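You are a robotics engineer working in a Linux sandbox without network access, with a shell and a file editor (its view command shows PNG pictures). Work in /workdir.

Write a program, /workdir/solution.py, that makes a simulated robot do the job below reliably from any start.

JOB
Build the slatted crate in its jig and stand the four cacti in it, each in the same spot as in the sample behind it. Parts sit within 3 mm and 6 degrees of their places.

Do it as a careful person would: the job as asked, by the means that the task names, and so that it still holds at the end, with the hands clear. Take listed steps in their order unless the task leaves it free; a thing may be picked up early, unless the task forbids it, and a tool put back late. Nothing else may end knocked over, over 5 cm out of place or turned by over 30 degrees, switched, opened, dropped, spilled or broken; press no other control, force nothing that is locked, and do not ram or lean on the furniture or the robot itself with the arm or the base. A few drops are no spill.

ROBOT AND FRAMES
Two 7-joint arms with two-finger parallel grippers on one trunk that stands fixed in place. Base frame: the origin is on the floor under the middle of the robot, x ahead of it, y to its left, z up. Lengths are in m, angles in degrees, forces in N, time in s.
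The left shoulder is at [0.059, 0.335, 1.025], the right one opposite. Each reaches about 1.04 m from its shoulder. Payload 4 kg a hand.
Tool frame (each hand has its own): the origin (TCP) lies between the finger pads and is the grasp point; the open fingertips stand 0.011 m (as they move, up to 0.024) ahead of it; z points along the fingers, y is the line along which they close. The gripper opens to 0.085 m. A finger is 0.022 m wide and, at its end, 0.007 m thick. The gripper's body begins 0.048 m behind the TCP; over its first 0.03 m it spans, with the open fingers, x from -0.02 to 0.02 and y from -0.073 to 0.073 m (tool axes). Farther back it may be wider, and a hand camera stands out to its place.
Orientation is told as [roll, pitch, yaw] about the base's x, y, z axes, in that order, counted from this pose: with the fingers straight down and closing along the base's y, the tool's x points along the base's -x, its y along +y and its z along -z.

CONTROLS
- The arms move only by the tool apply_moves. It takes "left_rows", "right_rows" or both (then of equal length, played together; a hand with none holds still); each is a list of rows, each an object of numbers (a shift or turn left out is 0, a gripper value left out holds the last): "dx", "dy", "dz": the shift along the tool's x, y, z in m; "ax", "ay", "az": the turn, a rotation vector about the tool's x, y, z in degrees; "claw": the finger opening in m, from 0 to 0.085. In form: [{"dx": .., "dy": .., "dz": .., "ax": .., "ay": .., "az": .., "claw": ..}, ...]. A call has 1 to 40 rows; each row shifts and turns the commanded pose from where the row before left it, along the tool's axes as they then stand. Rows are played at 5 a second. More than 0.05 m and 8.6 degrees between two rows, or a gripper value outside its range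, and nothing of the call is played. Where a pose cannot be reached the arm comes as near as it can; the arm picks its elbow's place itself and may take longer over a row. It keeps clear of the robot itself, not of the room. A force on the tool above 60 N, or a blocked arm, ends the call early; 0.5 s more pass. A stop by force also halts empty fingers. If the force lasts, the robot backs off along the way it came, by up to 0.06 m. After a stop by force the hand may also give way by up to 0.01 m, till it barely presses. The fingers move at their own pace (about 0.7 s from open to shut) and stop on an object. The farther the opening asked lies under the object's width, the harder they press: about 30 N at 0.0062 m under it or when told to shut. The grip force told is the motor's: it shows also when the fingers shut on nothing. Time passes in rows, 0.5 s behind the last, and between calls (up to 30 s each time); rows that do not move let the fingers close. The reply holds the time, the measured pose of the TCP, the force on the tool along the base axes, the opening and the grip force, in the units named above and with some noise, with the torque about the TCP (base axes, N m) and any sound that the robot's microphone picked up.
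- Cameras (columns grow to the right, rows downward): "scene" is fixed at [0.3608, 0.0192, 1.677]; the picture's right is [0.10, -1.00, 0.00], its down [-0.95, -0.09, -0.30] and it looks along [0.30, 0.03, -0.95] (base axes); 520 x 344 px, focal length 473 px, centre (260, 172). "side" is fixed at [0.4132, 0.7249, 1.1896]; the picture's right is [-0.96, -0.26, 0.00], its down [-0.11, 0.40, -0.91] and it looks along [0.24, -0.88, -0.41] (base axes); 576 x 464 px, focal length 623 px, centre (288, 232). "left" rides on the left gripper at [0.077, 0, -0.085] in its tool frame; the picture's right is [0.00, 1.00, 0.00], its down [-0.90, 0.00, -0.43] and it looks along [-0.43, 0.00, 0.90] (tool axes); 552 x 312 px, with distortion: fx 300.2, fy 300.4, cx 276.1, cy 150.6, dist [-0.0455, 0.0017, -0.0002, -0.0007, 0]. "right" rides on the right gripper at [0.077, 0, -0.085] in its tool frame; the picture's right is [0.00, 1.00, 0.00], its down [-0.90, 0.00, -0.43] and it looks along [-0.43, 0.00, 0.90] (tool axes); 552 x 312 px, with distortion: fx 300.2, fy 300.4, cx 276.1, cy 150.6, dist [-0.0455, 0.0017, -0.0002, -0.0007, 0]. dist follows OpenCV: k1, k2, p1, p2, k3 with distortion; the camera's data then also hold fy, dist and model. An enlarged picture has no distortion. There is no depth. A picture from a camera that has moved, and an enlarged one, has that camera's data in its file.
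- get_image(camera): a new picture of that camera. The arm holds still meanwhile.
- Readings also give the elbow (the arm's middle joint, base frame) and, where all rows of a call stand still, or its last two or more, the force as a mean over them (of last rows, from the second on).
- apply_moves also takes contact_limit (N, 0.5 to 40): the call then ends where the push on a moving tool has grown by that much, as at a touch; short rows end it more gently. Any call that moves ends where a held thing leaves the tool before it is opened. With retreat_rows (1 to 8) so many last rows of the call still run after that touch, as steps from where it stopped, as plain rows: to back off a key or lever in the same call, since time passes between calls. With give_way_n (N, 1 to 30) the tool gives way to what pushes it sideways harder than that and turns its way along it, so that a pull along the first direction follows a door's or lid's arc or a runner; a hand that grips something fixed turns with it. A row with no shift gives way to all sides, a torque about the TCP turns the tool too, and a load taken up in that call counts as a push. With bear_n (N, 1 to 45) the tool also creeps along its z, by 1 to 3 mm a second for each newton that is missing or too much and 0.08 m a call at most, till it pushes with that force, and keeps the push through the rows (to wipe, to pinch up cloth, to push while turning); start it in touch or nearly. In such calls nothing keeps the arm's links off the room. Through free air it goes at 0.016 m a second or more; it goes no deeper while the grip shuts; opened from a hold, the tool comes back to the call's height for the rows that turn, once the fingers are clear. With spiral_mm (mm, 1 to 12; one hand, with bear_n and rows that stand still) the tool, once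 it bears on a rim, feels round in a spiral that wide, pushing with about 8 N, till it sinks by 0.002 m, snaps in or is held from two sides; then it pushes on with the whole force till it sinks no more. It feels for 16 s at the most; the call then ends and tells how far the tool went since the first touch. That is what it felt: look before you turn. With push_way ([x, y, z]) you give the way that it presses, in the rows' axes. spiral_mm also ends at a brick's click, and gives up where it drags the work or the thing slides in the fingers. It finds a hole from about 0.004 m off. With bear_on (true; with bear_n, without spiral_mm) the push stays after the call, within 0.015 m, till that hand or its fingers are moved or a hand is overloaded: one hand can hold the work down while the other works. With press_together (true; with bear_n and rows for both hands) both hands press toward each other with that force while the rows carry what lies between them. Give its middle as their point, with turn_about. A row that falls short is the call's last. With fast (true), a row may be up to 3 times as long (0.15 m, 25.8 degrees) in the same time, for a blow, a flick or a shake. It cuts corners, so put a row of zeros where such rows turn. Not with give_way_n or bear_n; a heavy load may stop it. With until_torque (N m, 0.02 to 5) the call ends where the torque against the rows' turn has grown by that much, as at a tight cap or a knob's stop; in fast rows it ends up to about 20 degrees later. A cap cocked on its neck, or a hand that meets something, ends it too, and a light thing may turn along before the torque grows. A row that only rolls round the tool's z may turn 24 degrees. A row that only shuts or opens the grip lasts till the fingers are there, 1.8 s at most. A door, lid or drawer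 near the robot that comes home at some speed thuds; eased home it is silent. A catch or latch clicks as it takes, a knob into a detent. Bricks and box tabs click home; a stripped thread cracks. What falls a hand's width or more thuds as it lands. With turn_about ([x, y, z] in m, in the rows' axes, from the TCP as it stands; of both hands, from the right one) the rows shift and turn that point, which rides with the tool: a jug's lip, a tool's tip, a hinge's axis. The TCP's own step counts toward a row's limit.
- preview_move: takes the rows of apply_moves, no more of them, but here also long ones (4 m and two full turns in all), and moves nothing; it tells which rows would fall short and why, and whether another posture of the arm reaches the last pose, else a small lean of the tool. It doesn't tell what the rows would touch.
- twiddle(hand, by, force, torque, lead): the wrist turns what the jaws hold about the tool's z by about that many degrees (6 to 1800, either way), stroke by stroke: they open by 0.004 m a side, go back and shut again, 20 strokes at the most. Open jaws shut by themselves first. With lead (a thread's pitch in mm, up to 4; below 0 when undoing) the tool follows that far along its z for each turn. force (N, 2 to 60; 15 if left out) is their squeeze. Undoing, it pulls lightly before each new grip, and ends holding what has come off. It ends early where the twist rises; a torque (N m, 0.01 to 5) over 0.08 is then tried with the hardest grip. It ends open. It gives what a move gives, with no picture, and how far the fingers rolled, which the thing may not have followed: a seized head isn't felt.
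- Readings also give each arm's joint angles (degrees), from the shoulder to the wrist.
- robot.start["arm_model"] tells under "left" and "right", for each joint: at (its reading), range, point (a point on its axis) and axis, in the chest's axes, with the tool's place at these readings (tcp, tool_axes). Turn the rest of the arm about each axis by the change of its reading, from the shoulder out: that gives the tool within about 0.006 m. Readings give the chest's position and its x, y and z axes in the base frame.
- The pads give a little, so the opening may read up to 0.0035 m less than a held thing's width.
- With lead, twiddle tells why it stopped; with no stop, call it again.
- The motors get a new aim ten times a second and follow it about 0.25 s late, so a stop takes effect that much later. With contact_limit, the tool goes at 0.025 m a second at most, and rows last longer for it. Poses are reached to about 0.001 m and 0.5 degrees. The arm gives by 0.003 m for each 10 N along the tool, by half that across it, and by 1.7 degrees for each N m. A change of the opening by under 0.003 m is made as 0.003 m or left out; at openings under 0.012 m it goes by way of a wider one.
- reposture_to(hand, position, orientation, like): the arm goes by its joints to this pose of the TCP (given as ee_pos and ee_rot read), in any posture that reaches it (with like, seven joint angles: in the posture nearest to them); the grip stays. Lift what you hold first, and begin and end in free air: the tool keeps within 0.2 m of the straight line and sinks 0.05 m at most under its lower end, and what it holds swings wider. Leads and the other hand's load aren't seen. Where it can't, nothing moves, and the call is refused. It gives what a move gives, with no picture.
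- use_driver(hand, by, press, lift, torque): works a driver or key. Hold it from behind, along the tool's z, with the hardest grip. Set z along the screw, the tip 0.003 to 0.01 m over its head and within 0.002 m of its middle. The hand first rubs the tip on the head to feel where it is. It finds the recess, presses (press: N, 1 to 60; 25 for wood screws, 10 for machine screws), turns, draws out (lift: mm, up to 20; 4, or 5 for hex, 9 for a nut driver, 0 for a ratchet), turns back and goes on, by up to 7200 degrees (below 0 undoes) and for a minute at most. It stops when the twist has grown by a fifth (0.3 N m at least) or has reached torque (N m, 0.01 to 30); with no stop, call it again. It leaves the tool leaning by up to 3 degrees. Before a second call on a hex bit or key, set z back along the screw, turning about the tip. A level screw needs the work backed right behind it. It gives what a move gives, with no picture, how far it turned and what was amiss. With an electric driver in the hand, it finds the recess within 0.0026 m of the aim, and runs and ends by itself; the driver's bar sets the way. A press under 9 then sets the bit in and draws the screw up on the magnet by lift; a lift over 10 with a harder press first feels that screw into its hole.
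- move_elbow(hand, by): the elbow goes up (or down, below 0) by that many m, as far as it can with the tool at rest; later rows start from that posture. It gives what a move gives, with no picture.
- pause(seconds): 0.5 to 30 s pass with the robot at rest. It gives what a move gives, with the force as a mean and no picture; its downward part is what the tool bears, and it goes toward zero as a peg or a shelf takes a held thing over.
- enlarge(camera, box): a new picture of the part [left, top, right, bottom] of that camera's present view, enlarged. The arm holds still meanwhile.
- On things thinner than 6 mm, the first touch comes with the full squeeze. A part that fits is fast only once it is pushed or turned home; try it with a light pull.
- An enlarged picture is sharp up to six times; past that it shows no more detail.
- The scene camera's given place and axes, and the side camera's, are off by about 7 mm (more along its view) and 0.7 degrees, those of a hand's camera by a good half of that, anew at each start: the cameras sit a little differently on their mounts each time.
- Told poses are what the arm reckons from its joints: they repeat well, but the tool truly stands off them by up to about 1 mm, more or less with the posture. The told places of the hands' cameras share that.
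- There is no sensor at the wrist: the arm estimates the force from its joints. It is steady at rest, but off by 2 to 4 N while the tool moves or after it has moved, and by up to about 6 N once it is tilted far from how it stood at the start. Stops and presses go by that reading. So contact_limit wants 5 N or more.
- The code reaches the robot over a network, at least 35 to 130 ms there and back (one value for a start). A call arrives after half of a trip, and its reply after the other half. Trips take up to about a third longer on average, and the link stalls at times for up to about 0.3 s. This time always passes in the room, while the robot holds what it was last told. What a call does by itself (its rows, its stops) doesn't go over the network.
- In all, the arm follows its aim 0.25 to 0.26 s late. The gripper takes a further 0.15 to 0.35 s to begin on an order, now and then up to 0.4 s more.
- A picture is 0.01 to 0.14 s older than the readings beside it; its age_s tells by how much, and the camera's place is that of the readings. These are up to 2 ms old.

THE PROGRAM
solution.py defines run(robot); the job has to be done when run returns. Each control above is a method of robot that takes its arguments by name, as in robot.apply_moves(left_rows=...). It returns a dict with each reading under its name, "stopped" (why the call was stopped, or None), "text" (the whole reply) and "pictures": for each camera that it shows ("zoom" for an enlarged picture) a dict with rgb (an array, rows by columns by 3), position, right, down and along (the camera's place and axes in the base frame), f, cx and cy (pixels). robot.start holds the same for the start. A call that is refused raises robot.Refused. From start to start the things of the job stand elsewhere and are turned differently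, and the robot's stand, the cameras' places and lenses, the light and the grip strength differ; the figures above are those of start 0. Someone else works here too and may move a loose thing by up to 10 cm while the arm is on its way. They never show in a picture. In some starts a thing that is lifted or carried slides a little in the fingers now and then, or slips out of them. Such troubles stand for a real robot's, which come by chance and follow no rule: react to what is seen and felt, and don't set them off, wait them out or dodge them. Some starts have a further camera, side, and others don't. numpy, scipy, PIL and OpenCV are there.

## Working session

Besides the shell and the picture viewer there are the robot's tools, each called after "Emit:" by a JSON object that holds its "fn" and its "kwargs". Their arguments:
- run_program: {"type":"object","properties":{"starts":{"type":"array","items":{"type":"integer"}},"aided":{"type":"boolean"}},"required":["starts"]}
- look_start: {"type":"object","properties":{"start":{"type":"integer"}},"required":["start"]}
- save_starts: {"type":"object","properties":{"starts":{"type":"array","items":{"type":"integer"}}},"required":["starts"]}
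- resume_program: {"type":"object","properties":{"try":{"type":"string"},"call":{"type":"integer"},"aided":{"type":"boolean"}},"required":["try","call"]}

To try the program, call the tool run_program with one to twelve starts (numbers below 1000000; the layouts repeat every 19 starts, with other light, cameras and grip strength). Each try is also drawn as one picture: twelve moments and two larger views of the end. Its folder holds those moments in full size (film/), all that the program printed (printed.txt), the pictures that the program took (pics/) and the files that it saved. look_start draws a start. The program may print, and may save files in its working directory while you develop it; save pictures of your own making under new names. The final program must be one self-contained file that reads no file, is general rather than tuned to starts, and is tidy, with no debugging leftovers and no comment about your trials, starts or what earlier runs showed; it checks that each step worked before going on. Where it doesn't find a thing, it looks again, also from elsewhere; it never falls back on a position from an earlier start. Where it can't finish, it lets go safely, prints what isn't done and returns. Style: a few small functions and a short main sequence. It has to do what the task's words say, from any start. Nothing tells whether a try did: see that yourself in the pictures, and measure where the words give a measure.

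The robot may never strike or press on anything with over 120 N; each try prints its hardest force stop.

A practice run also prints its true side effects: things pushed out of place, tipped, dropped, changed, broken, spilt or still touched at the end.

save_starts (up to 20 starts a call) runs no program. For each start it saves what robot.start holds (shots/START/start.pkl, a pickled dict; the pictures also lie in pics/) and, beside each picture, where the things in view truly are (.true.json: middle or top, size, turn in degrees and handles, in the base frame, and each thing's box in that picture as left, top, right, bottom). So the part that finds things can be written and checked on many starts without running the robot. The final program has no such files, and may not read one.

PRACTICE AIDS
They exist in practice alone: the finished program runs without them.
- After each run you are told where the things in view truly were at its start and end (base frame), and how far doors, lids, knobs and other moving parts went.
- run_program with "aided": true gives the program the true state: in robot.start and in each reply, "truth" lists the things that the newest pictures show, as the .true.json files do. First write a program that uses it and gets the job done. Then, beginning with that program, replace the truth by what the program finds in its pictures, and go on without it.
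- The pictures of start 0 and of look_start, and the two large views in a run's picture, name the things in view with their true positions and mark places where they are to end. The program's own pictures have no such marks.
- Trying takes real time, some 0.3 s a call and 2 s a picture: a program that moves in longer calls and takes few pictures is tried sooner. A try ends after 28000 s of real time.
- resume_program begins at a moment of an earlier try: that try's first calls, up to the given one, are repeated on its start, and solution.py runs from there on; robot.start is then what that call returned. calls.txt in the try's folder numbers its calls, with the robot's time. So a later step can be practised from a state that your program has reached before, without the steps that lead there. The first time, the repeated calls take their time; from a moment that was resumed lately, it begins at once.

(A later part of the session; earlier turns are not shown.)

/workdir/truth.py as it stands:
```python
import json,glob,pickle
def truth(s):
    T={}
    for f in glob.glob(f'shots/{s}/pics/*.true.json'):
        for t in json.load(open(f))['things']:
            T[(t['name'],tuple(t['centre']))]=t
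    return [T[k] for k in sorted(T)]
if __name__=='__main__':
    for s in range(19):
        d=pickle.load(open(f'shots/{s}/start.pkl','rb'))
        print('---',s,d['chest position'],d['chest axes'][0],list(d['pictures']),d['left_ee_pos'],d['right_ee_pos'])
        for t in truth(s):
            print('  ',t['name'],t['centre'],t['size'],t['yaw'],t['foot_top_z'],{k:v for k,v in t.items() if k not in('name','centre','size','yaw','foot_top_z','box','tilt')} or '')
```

View /workdir/runs/002_start0/film.png

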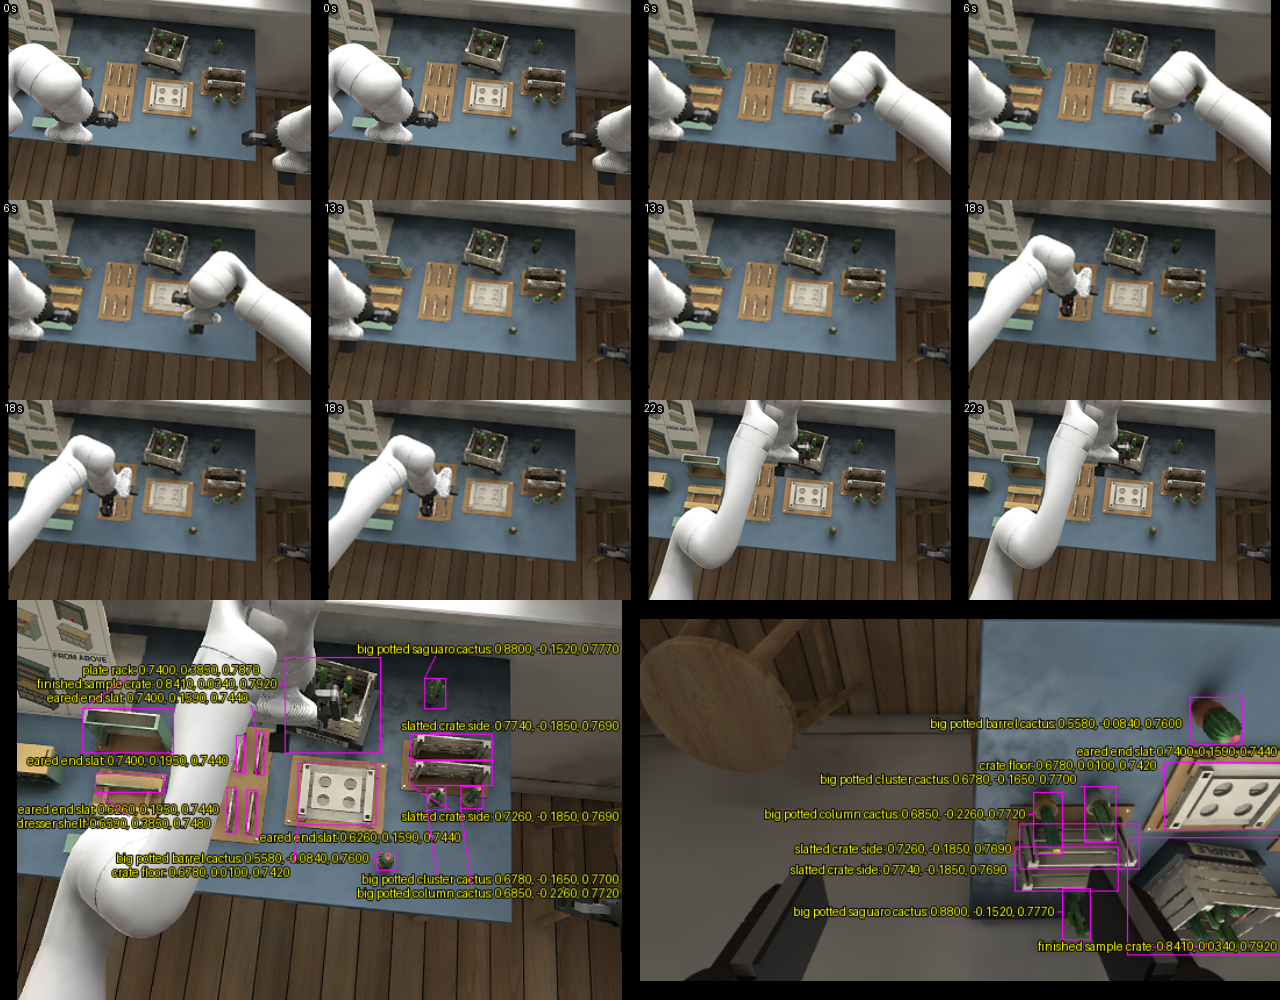

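```bash
cd /workdir && cat > mont.py <<'E'
import sys
from PIL import Image
def mont(files,out,cols=2,scale=1):
    ims=[Image.open(f).convert('RGB') if isinstance(f,str) else Image.fromarray(f) for f in files]
    if scale!=1: ims=[i.resize((int(i.width*scale),int(i.height*scale)),Image.LANCZOS) for i in ims]
    w=max(i.width for i in ims);h=max(i.height for i in ims)
    W=Image.new('RGB',(w*cols,h*((len(ims)+cols-1)//cols)))
    for k,im in enumerate(ims): W.paste(im,((k%cols)*w,(k//cols)*h))
    W.save(out);print(W.size,[i.size for i in ims][:6])
if __name__=='__main__':
    mont(sys.argv[4:],sys.argv[1],int(sys.argv[2]),float(sys.argv[3]))
E
P=runs/002_start0/pics; python3 mont.py v/a.png 2 1 $P/00[1-4]_zoom.png; python3 mont.py v/b.png 2 1.2 $P/011_right.png $P/012_zoom.png $P/014_right.png $P/015_zoom.png $P/021_left.png $P/024_left.png $P/025_zoom.png $P/029_zoom.png; cat $P/012_zoom.json
```

```text
(1152, 928) [(576, 464), (576, 464), (576, 464), (576, 464)]
(1324, 1512) [(662, 374), (662, 378), (662, 374), (662, 378), (662, 374), (662, 374)]
{"position": [0.5245, -0.0721, 0.9744], "right": [0.0009, 1.0, -0.0005], "down": [0.8286, -0.0004, 0.5599], "along": [0.5599, -0.0009, -0.8286], "f": 590.7, "cx": 275.7, "cy": 222.6, "age_s": 0.053}
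```

View /workdir/v/a.png

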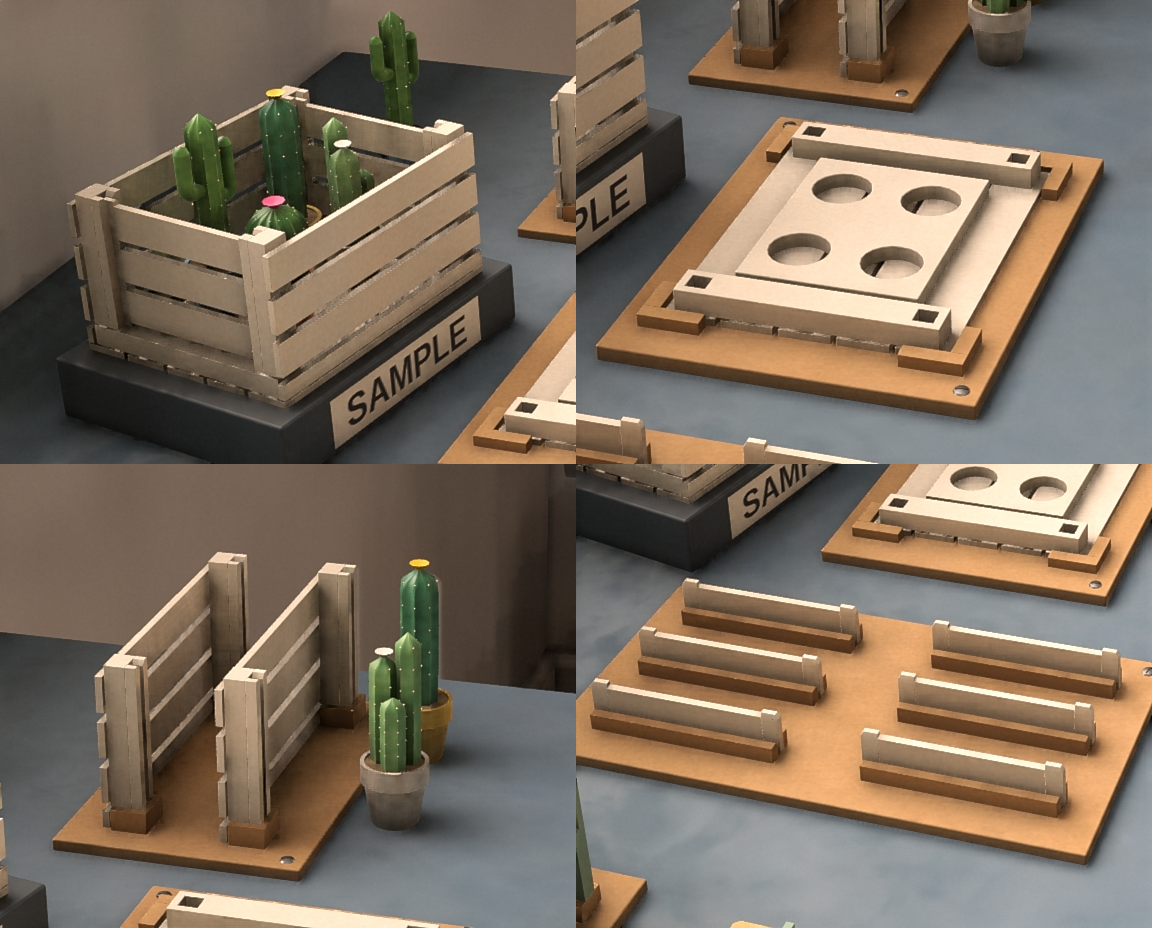

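View /workdir/v/b.png

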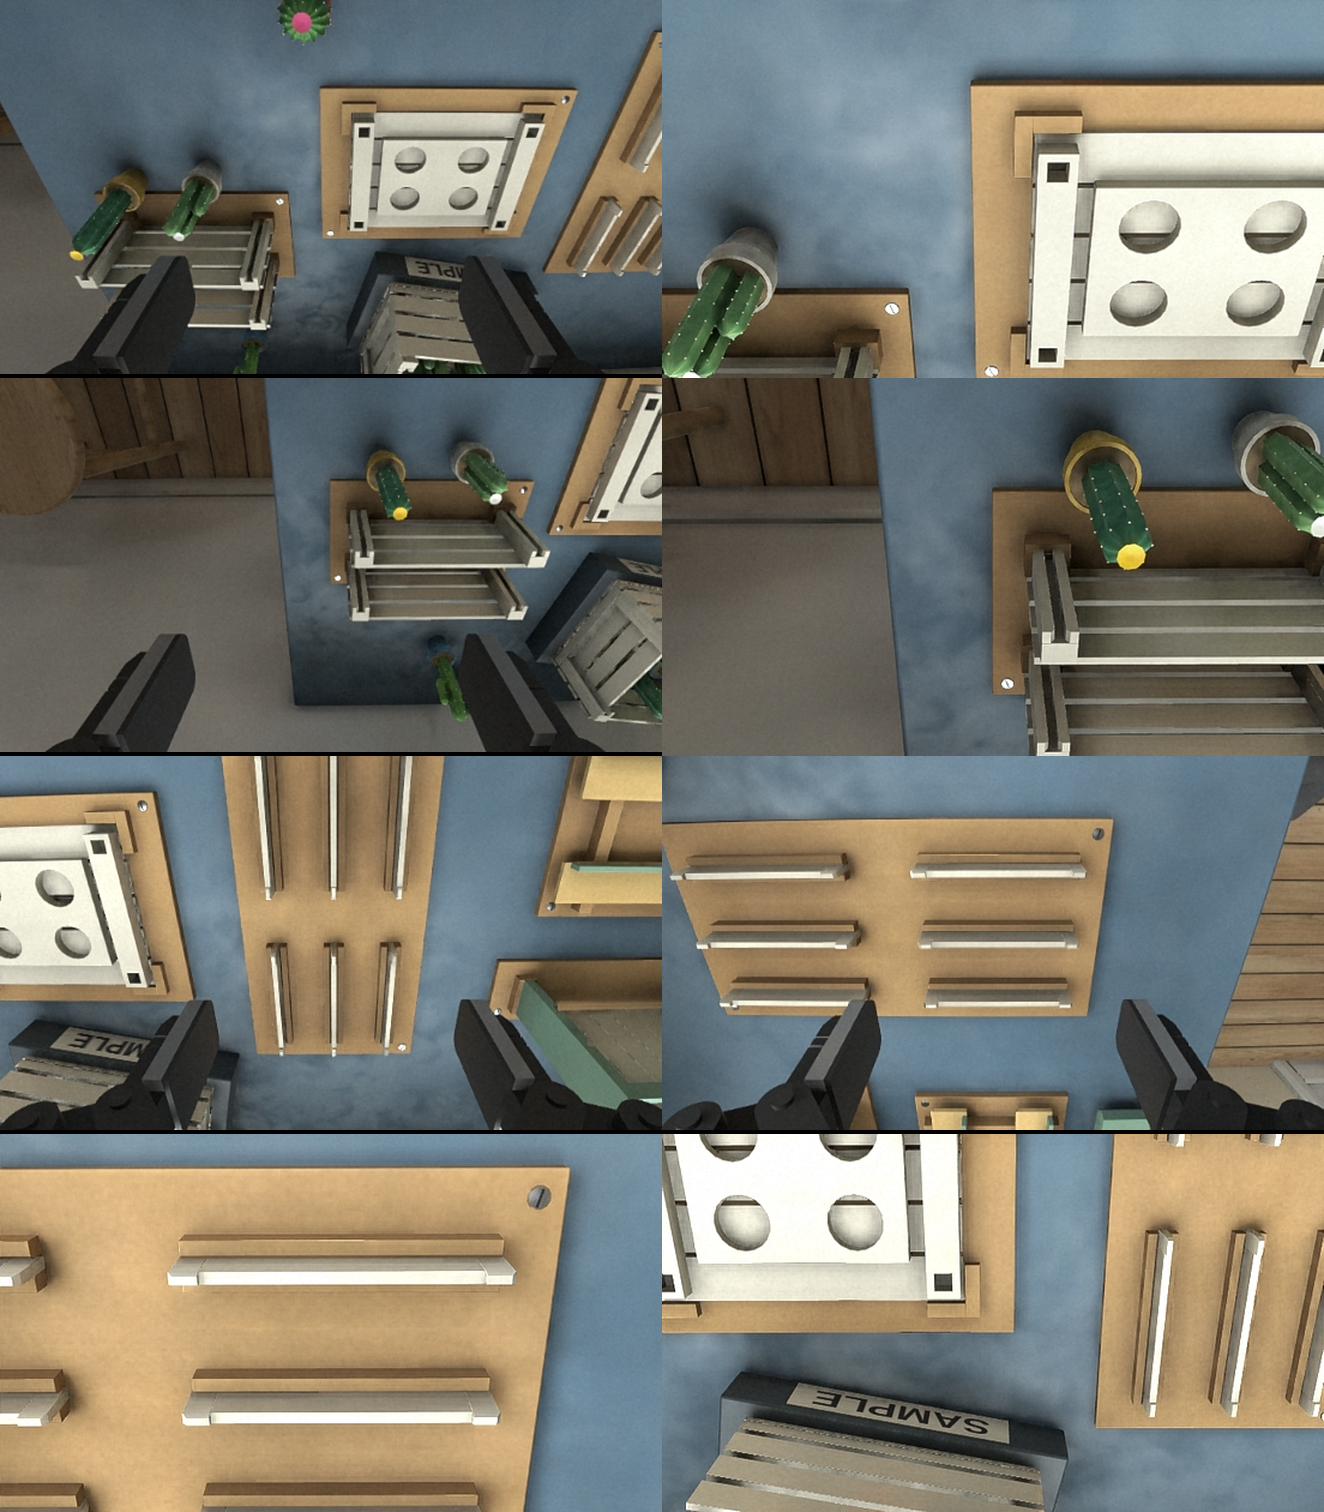

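```bash
cd /workdir && cat > util.py <<'E'
import numpy as np, json, pickle, cv2
from PIL import Image
def load(path):
    d=json.load(open(path.replace('.png','.json')))
    for k in('position','right','down','along','dist'):
        if k in d: d[k]=np.array(d[k],float)
    d['rgb']=np.array(Image.open(path).convert('RGB'))
    return d
def proj(pic,P):
    d=np.atleast_2d(P)-pic['position']
    x=d@pic['right']/(d@pic['along']);y=d@pic['down']/(d@pic['along'])
    if 'dist' in pic:
        k1,k2,p1,p2,k3=pic['dist'];r=x*x+y*y;s=1+k1*r+k2*r*r+k3*r**3
        x,y=x*s+2*p1*x*y+p2*(r+2*x*x),y*s+p1*(r+2*y*y)+2*p2*x*y
    return np.c_[pic['cx']+pic['f']*x,pic['cy']+pic.get('fy',pic['f'])*y]
def ray(pic,uv):
    uv=np.atleast_2d(uv).astype(float)
    K=np.array([[pic['f'],0,pic['cx']],[0,pic.get('fy',pic['f']),pic['cy']],[0,0,1]])
    n=cv2.undistortPoints(uv[:,None],K,pic.get('dist',np.zeros(5)))[:,0]
    return n[:,:1]*pic['right']+n[:,1:]*pic['down']+pic['along']
def onz(pic,uv,z):
    r=ray(pic,uv);return pic['position']+r*((z-pic['position'][2])/r[:,2])[:,None]
E
python3 -c "
from util import *
from truth import truth
from mont import mont
ims=[]
for s in range(19):
    p=load(f'shots/{s}/pics/000_scene.png')
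    y=[t['centre'] for t in truth(s) if 'side' in t['name']][0][1]
    X,Y=np.meshgrid(np.linspace(0.82,0.68,140),np.linspace(y+0.1,y-0.1,200),indexing='ij')
    uv=proj(p,np.c_[X.ravel(),Y.ravel(),np.full(X.size,0.803)]).reshape(140,200,2).astype('f4')
    ims.append(cv2.remap(p['rgb'],uv[...,0],uv[...,1],cv2.INTER_CUBIC))
mont(ims,'v/a.png',5,1.2)
for s in (0,5,11,17):
    d=pickle.load(open(f'shots/{s}/start.pkl','rb'));m=d['arm_model']['right'];P=np.array(m['point'])
    print(np.linalg.norm(P[3]-P[1]),np.linalg.norm(P[5]-P[3]),np.linalg.norm(P[5]-m['tcp']),P[1],d['pictures']['right']['dist'],d['pictures']['right']['cx'])
"
```

```text
(1200, 672) [(240, 168), (240, 168), (240, 168), (240, 168), (240, 168), (240, 168)]
0.42084089630167837 0.3144224069623538 0.30950029079146274 [ 0.0577 -0.3348  0.    ] [-0.0455  0.0017 -0.0002 -0.0007  0.    ] 276.1
0.42078023955504373 0.31438896291059587 0.30950027463638863 [ 0.0587 -0.3352  0.    ] [-0.0455  0.0017 -0.0002 -0.0007  0.    ] 276.1
0.42079351230740236 0.3144654035025157 0.3095005169624116 [ 0.058 -0.335  0.   ] [-0.0455  0.0017 -0.0002 -0.0007  0.    ] 276.1
0.4207686062433841 0.31437464910517193 0.30950001615508843 [ 0.0584 -0.3351  0.    ] [-0.0455  0.0017 -0.0002 -0.0007  0.    ] 276.1
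```

View /workdir/v/a.png

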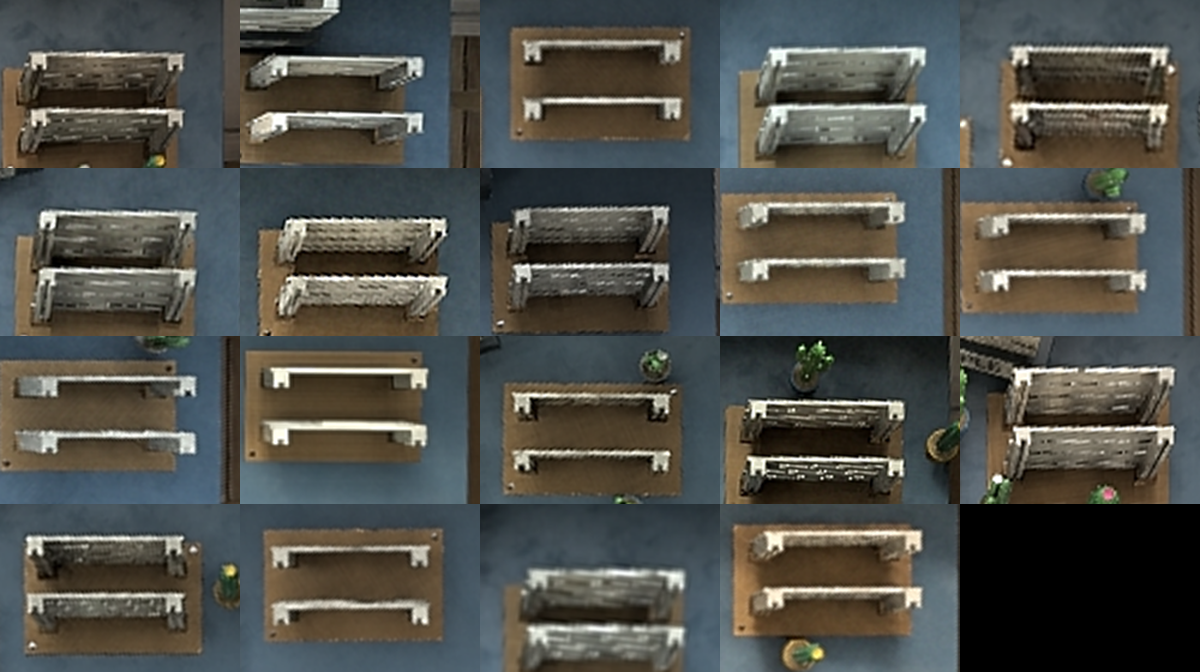

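```bash
cd /workdir && cat > dev.py <<'E'
import numpy as np, pickle, cv2
from scipy.spatial.transform import Rotation as Rot
R0=np.diag([-1.,1,-1])
def rot(rpy): return Rot.from_euler('xyz',rpy,degrees=True).as_matrix()@R0
def ori(yaw,tilt=0,roll=0): return rot([roll,tilt,yaw])
CAMP=np.array([0.077,0,-0.085]);CAMA=np.array([-0.43,0,0.903])
def proj(pic,P):
    d=np.atleast_2d(P)-pic['position']
    x=d@pic['right']/(d@pic['along']);y=d@pic['down']/(d@pic['along'])
    if 'dist' in pic:
        k1,k2,p1,p2,k3=pic['dist'];r=x*x+y*y;s=1+k1*r+k2*r*r
        x,y=x*s,y*s
    return np.c_[pic['cx']+pic['f']*x,pic['cy']+pic.get('fy',pic['f'])*y]
class H:
    def __init__(s,robot,name):
        s.r=robot;s.n=name;s.last=robot.start;s.yaw=None
        y=s.last[name+'_ee_rot'][2]
        s.yaw=y if (name=='left' and y>-45) or (name=='right' and y<45) else y+(360 if name=='left' else -360)
    @property
    def p(s): return np.array(s.last[s.n+'_ee_pos'])
    @property
    def R(s): return rot(s.last[s.n+'_ee_rot'])
    def show(s,tag=''):
        L=s.last;n=s.n
        print(tag,n,'t',L['time'],L[n+'_ee_pos'],L[n+'_ee_rot'],'F',L[n+'_wrist_force'],'T',L[n+'_ft_torque'],'w',L[n+'_gripper_width'],L[n+'_grasp_force'],'stop',L['stopped'],[l for l in L['text'].split('\n') if ':' not in l or 'reach' in l or 'sound' in l or 'hear' in l],L[n+'_joint angles'])
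    def go(s,p,yaw=None,tilt=None,claw=None,step=0.04,roll=0,hold=0,**kw):
        p=np.array(p,float);p0=s.p;e=np.array(s.last[s.n+'_ee_rot'])
        e[2]+=360*round((s.yaw-e[2])/360)
        t=np.array([roll,e[1] if tilt is None else tilt,s.yaw if yaw is None else yaw])
        n=int(max(np.linalg.norm(p-p0)/step,np.linalg.norm(t-e)/8))+1
        rows=[];Rc=s.R
        for i in range(n):
            Rn=rot(e+(t-e)*(i+1)/n);d=Rc.T@(p-p0)/n;a=Rot.from_matrix(Rc.T@Rn).as_rotvec(degrees=True)
            rows.append(dict(dx=d[0],dy=d[1],dz=d[2],ax=a[0],ay=a[1],az=a[2]))
            if claw is not None: rows[-1]['claw']=claw
            Rc=Rn
        rows+=[dict(dx=0)]*hold
        for i in range(0,len(rows),40): s.last=s.r.apply_moves(**{s.n+'_rows':rows[i:i+40]},**kw)
        s.yaw=t[2];s.show('go')
    def claw(s,w):
        s.last=s.r.apply_moves(**{s.n+'_rows':[dict(claw=w)]});s.show('claw')
    def pause(s,t=0.5):
        s.last=s.r.pause(seconds=t);s.show('pause')
    def look(s,target,dist,yaw,tilt,**kw):
        R=ori(yaw,tilt);s.go(np.array(target)-R@(CAMA*dist+CAMP),yaw,tilt,hold=2,**kw)
    def pic(s):
        s.last=s.r.get_image(camera=s.n);s.im=s.last['pictures'][s.n];return s.im
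    def zoom(s,P,k):
        u,v=proj(s.im,P)[0];w,h=276/k,156/k
        u=np.clip(u,w,552-w);v=np.clip(v,h,312-h)
        return s.r.enlarge(camera=s.n,box=[int(u-w),int(v-h),int(u+w),int(v+h)])['pictures']['zoom']
E
cat > e1.py <<'E'
def run(robot):
    L,R=H(robot,'left'),H(robot,'right');y0=-0.04
    F=np.array([0.678,y0,0.748])
    L.go([0.45,0.35,1.0])
    R.go([0.55,-0.2,0.97],-90,20)
    R.look(F,0.24,-90,25);R.pic();R.zoom(F,1.6);R.zoom(F+[0.042,0.058,0],6);R.zoom(F+[-0.042,-0.058,0],6)
    R.look(F,0.26,-90,-5);R.pic();R.zoom(F,1.6)
    R.look(F,0.26,-180,25);R.pic();R.zoom(F,1.6)
    R.look(F,0.28,0,-25);R.pic();R.zoom(F,1.6)
    S=np.array([0.726,y0-0.195,0.77])
    R.look(S,0.30,0,-35);R.pic();R.zoom(S,2);R.zoom(S+[0,0.058,0.025],6);R.zoom(S+[0,0.058,-0.025],6)
    S=np.array([0.726,y0-0.195,0.803])
    R.look(S,0.2,-180,25);R.pic();R.zoom(S,1.5);R.zoom(S+[0,0.058,0],6)
    R.look(S+[0,0.058,0],0.2,-180,25);R.pic();R.zoom(S+[0,0.058,0],6)
    R.go([0.45,-0.35,1.0],-90,0)
    S=np.array([0.626,y0+0.149,0.75])
    L.go([0.55,0.2,0.95],90,0)
    L.look(S,0.25,90,-10);L.pic();L.zoom(S,3);L.zoom(S+[0.035,0,0],6)
    L.look(S,0.22,180,25);L.pic();L.zoom(S,2);L.zoom(S+[0.035,0,0],6)
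    L.look(S,0.26,270,-30);L.pic();L.zoom(S,3);L.zoom(S+[0.035,0,0],6)
    L.go([0.55,0.2,0.97],180,25)
    L.look(F,0.26,180,25);L.pic();L.zoom(F,1.6)
    L.look(F,0.26,90,25);L.pic();L.zoom(F,1.6)
    L.go([0.5,0.25,0.97],0,0)
    robot.get_image(camera='scene');robot.get_image(camera='side')
E
cat dev.py e1.py > solution.py
```

```text
(no output)
```

Emit:
{"fn": "run_program", "kwargs": {"starts": [11]}}

```text
start 11: the program crashed; ended at 7 s after 7 calls; force stops 0; side effects: none; picture: runs/003_start11/film.png
truly, at the start (base frame, m): slatted crate side middle [0.726, -0.235, 0.769], turned -90.0 degrees; slatted crate side middle [0.774, -0.235, 0.769], turned -90.0 degrees; eared end slat middle [0.626, 0.181, 0.744], turned -90.0 degrees; eared end slat middle [0.626, 0.145, 0.744], turned -90.0 degrees; eared end slat middle [0.626, 0.109, 0.744], turned -90.0 degrees; eared end slat middle [0.74, 0.181, 0.744], turned -90.0 degrees; eared end slat middle [0.74, 0.145, 0.744], turned -90.0 degrees; eared end slat middle [0.74, 0.109, 0.744], turned -90.0 degrees; big potted barrel cactus middle [0.578, -0.314, 0.76], turned 58.0 degrees; big potted cluster cactus middle [0.86, -0.258, 0.77], turned -117.0 degrees; big potted saguaro cactus middle [0.596, -0.184, 0.777], turned 79.0 degrees; big potted column cactus middle [0.584, -0.251, 0.772], turned -154.0 degrees; dresser cornice middle [0.537, 0.35, 0.739], turned -90.0 degrees; dresser shelf middle [0.601, 0.335, 0.748], turned -90.0 degrees; dresser shelf middle [0.659, 0.335, 0.748], turned -90.0 degrees; plate rack middle [0.74, 0.335, 0.787], turned -90.0 degrees
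truly, at the end (base frame, m): slatted crate side middle [0.726, -0.235, 0.769], turned -90.0 degrees; slatted crate side middle [0.774, -0.235, 0.769], turned -90.0 degrees; eared end slat middle [0.626, 0.181, 0.744], turned -90.0 degrees; eared end slat middle [0.626, 0.145, 0.744], turned -90.0 degrees; eared end slat middle [0.626, 0.109, 0.744], turned -90.0 degrees; eared end slat middle [0.74, 0.181, 0.744], turned -90.0 degrees; eared end slat middle [0.74, 0.145, 0.744], turned -90.0 degrees; eared end slat middle [0.74, 0.109, 0.744], turned -90.0 degrees; big potted barrel cactus middle [0.578, -0.314, 0.76], turned 58.0 degrees; big potted cluster cactus middle [0.86, -0.258, 0.77], turned -117.0 degrees; big potted saguaro cactus middle [0.596, -0.184, 0.777], turned 79.0 degrees; big potted column cactus middle [0.584, -0.251, 0.772], turned -154.0 degrees; crate floor middle [0.678, -0.04, 0.742], turned -90.0 degrees; finished sample crate middle [0.896, -0.041, 0.792], turned -85.0 degrees; dresser cornice middle [0.537, 0.35, 0.739], turned -90.0 degrees; dresser shelf middle [0.601, 0.335, 0.748], turned -90.0 degrees
go left t 1.5 [0.4495, 0.3501, 1.0006] [-0.1, -0.2, 0.0] F [-0.5, 1.2, -0.7] T [-0.12, -0.1, 0.08] w 0.0851 0.1 stop None [] [-38.2, 19.7, -46.7, 98.2, 15.1, 68.5, 167.6]
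go right t 4.5 [0.551, -0.2001, 0.9699] [-0.1, 19.9, -90.2] F [2.8, -0.8, 0.0] T [0.02, 0.23, 0.21] w 0.0851 0.0 stop None [] [-22.2, 35.8, -42.2, 84.2, 4.3, 62.9, 74.8]
go right t 6.6 [0.6769, -0.0707, 0.8792] [-0.1, 24.9, -89.8] F [1.4, -0.8, -0.1] T [-0.01, 0.17, 0.12] w 0.0851 0.1 stop None [] [-2.6, 58.7, -37.0, 56.9, 8.0, 63.0, 70.4]
Traceback (most recent call last):
  File "solution.py", line 58, in run
    R.look(F,0.26,-90,-5);R.pic();R.zoom(F,1.6)
    ~~~~~~^^^^^^^^^^^^^^^
  File "solution.py", line 45, in look
    R=ori(yaw,tilt);s.go(np.array(target)-R@(CAMA*dist+CAMP),yaw,tilt,hold=2,**kw)
                    ~~~~^^^^^^^^^^^^^^^^^^^^^^^^^^^^^^^^^^^^^^^^^^^^^^^^^^^^^^^^^^
  File "solution.py", line 27, in go
    p=np.array(p,float);p0=s.p;e=np.array(s.last[s.n+'_ee_rot'])
                           ^^^
  File "solution.py", line 20, in p
    def p(s): return np.array(s.last[s.n+'_ee_pos'])
                              ~~~~~~^^^^^^^^^^^^^^^
KeyError: 'right_ee_pos'
```

```bash
cd /workdir && sed -i "s/s.last=s.r.get_image(camera=s.n);s.im=s.last\['pictures'\]\[s.n\];return s.im/s.im=s.r.get_image(camera=s.n)['pictures'][s.n];return s.im/" dev.py && cat >> dev.py <<'E'
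import builtins,os
_f=open('log.txt','w')
def print(*a): builtins.print(*a,file=_f,flush=True)
E
cat dev.py e1.py > solution.py
```

```text
(no output)
```

Emit:
{"fn": "run_program", "kwargs": {"starts": [11]}}

```text
start 11: the program ran to its end; ended at 57 s after 52 calls; force stops 0; side effects: none; picture: runs/004_start11/film.png
truly, at the start (base frame, m): slatted crate side middle [0.726, -0.235, 0.769], turned -90.0 degrees; slatted crate side middle [0.774, -0.235, 0.769], turned -90.0 degrees; eared end slat middle [0.626, 0.181, 0.744], turned -90.0 degrees; eared end slat middle [0.626, 0.145, 0.744], turned -90.0 degrees; eared end slat middle [0.626, 0.109, 0.744], turned -90.0 degrees; eared end slat middle [0.74, 0.181, 0.744], turned -90.0 degrees; eared end slat middle [0.74, 0.145, 0.744], turned -90.0 degrees; eared end slat middle [0.74, 0.109, 0.744], turned -90.0 degrees; big potted barrel cactus middle [0.578, -0.314, 0.76], turned 58.0 degrees; big potted cluster cactus middle [0.86, -0.258, 0.77], turned -117.0 degrees; big potted saguaro cactus middle [0.596, -0.184, 0.777], turned 79.0 degrees; big potted column cactus middle [0.584, -0.251, 0.772], turned -154.0 degrees; dresser cornice middle [0.537, 0.35, 0.739], turned -90.0 degrees; dresser shelf middle [0.601, 0.335, 0.748], turned -90.0 degrees; dresser shelf middle [0.659, 0.335, 0.748], turned -90.0 degrees; plate rack middle [0.74, 0.335, 0.787], turned -90.0 degrees
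truly, at the end (base frame, m): slatted crate side middle [0.726, -0.235, 0.769], turned -90.0 degrees; slatted crate side middle [0.774, -0.235, 0.769], turned -90.0 degrees; eared end slat middle [0.626, 0.181, 0.744], turned -90.0 degrees; eared end slat middle [0.626, 0.145, 0.744], turned -90.0 degrees; eared end slat middle [0.626, 0.109, 0.744], turned -90.0 degrees; eared end slat middle [0.74, 0.181, 0.744], turned -90.0 degrees; eared end slat middle [0.74, 0.145, 0.744], turned -90.0 degrees; eared end slat middle [0.74, 0.109, 0.744], turned -90.0 degrees; big potted barrel cactus middle [0.578, -0.314, 0.76], turned 58.0 degrees; big potted cluster cactus middle [0.86, -0.258, 0.77], turned -117.0 degrees; big potted saguaro cactus middle [0.596, -0.184, 0.777], turned 79.0 degrees; big potted column cactus middle [0.584, -0.251, 0.772], turned -154.0 degrees; dresser cornice middle [0.537, 0.35, 0.739], turned -90.0 degrees; dresser shelf middle [0.601, 0.335, 0.748], turned -90.0 degrees; dresser shelf middle [0.659, 0.335, 0.748], turned -90.0 degrees; plate rack middle [0.74, 0.335, 0.787], turned -90.0 degrees
```

```bash
cd /workdir && ls runs/004_start11; ls runs/004_start11/pics/*.png | xargs -n1 basename | tr '\n' ' '; cut -c1-150 runs/004_start11/log.txt | grep -E "reach" ; P=runs/004_start11/pics; python3 mont.py v/a.png 3 1 $(ls $P/*_zoom.png | head -12);  python3 mont.py v/b.png 3 1 $(ls $P/*_zoom.png | tail -n +13)
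```

```text
calls.txt
film
film.png
log.txt
pics
printed.txt
solution.py
000_left.png 000_right.png 000_scene.png 000_side.png 005_right.png 006_zoom.png 007_zoom.png 008_zoom.png 010_right.png 011_zoom.png 014_right.png 015_zoom.png 018_right.png 019_zoom.png 021_right.png 022_zoom.png 023_zoom.png 024_zoom.png 027_right.png 028_zoom.png 029_zoom.png 031_right.png 032_zoom.png 037_left.png 038_zoom.png 039_zoom.png 042_left.png 043_zoom.png 044_zoom.png 046_left.png 047_zoom.png 048_zoom.png 052_left.png 053_zoom.png 056_left.png 057_zoom.png 059_scene.png 060_side.png (1656, 1260) [(552, 315), (552, 315), (552, 315), (552, 315), (552, 315), (552, 315)]
(1656, 945) [(552, 315), (552, 315), (552, 315), (552, 315), (552, 315), (552, 315)]
```

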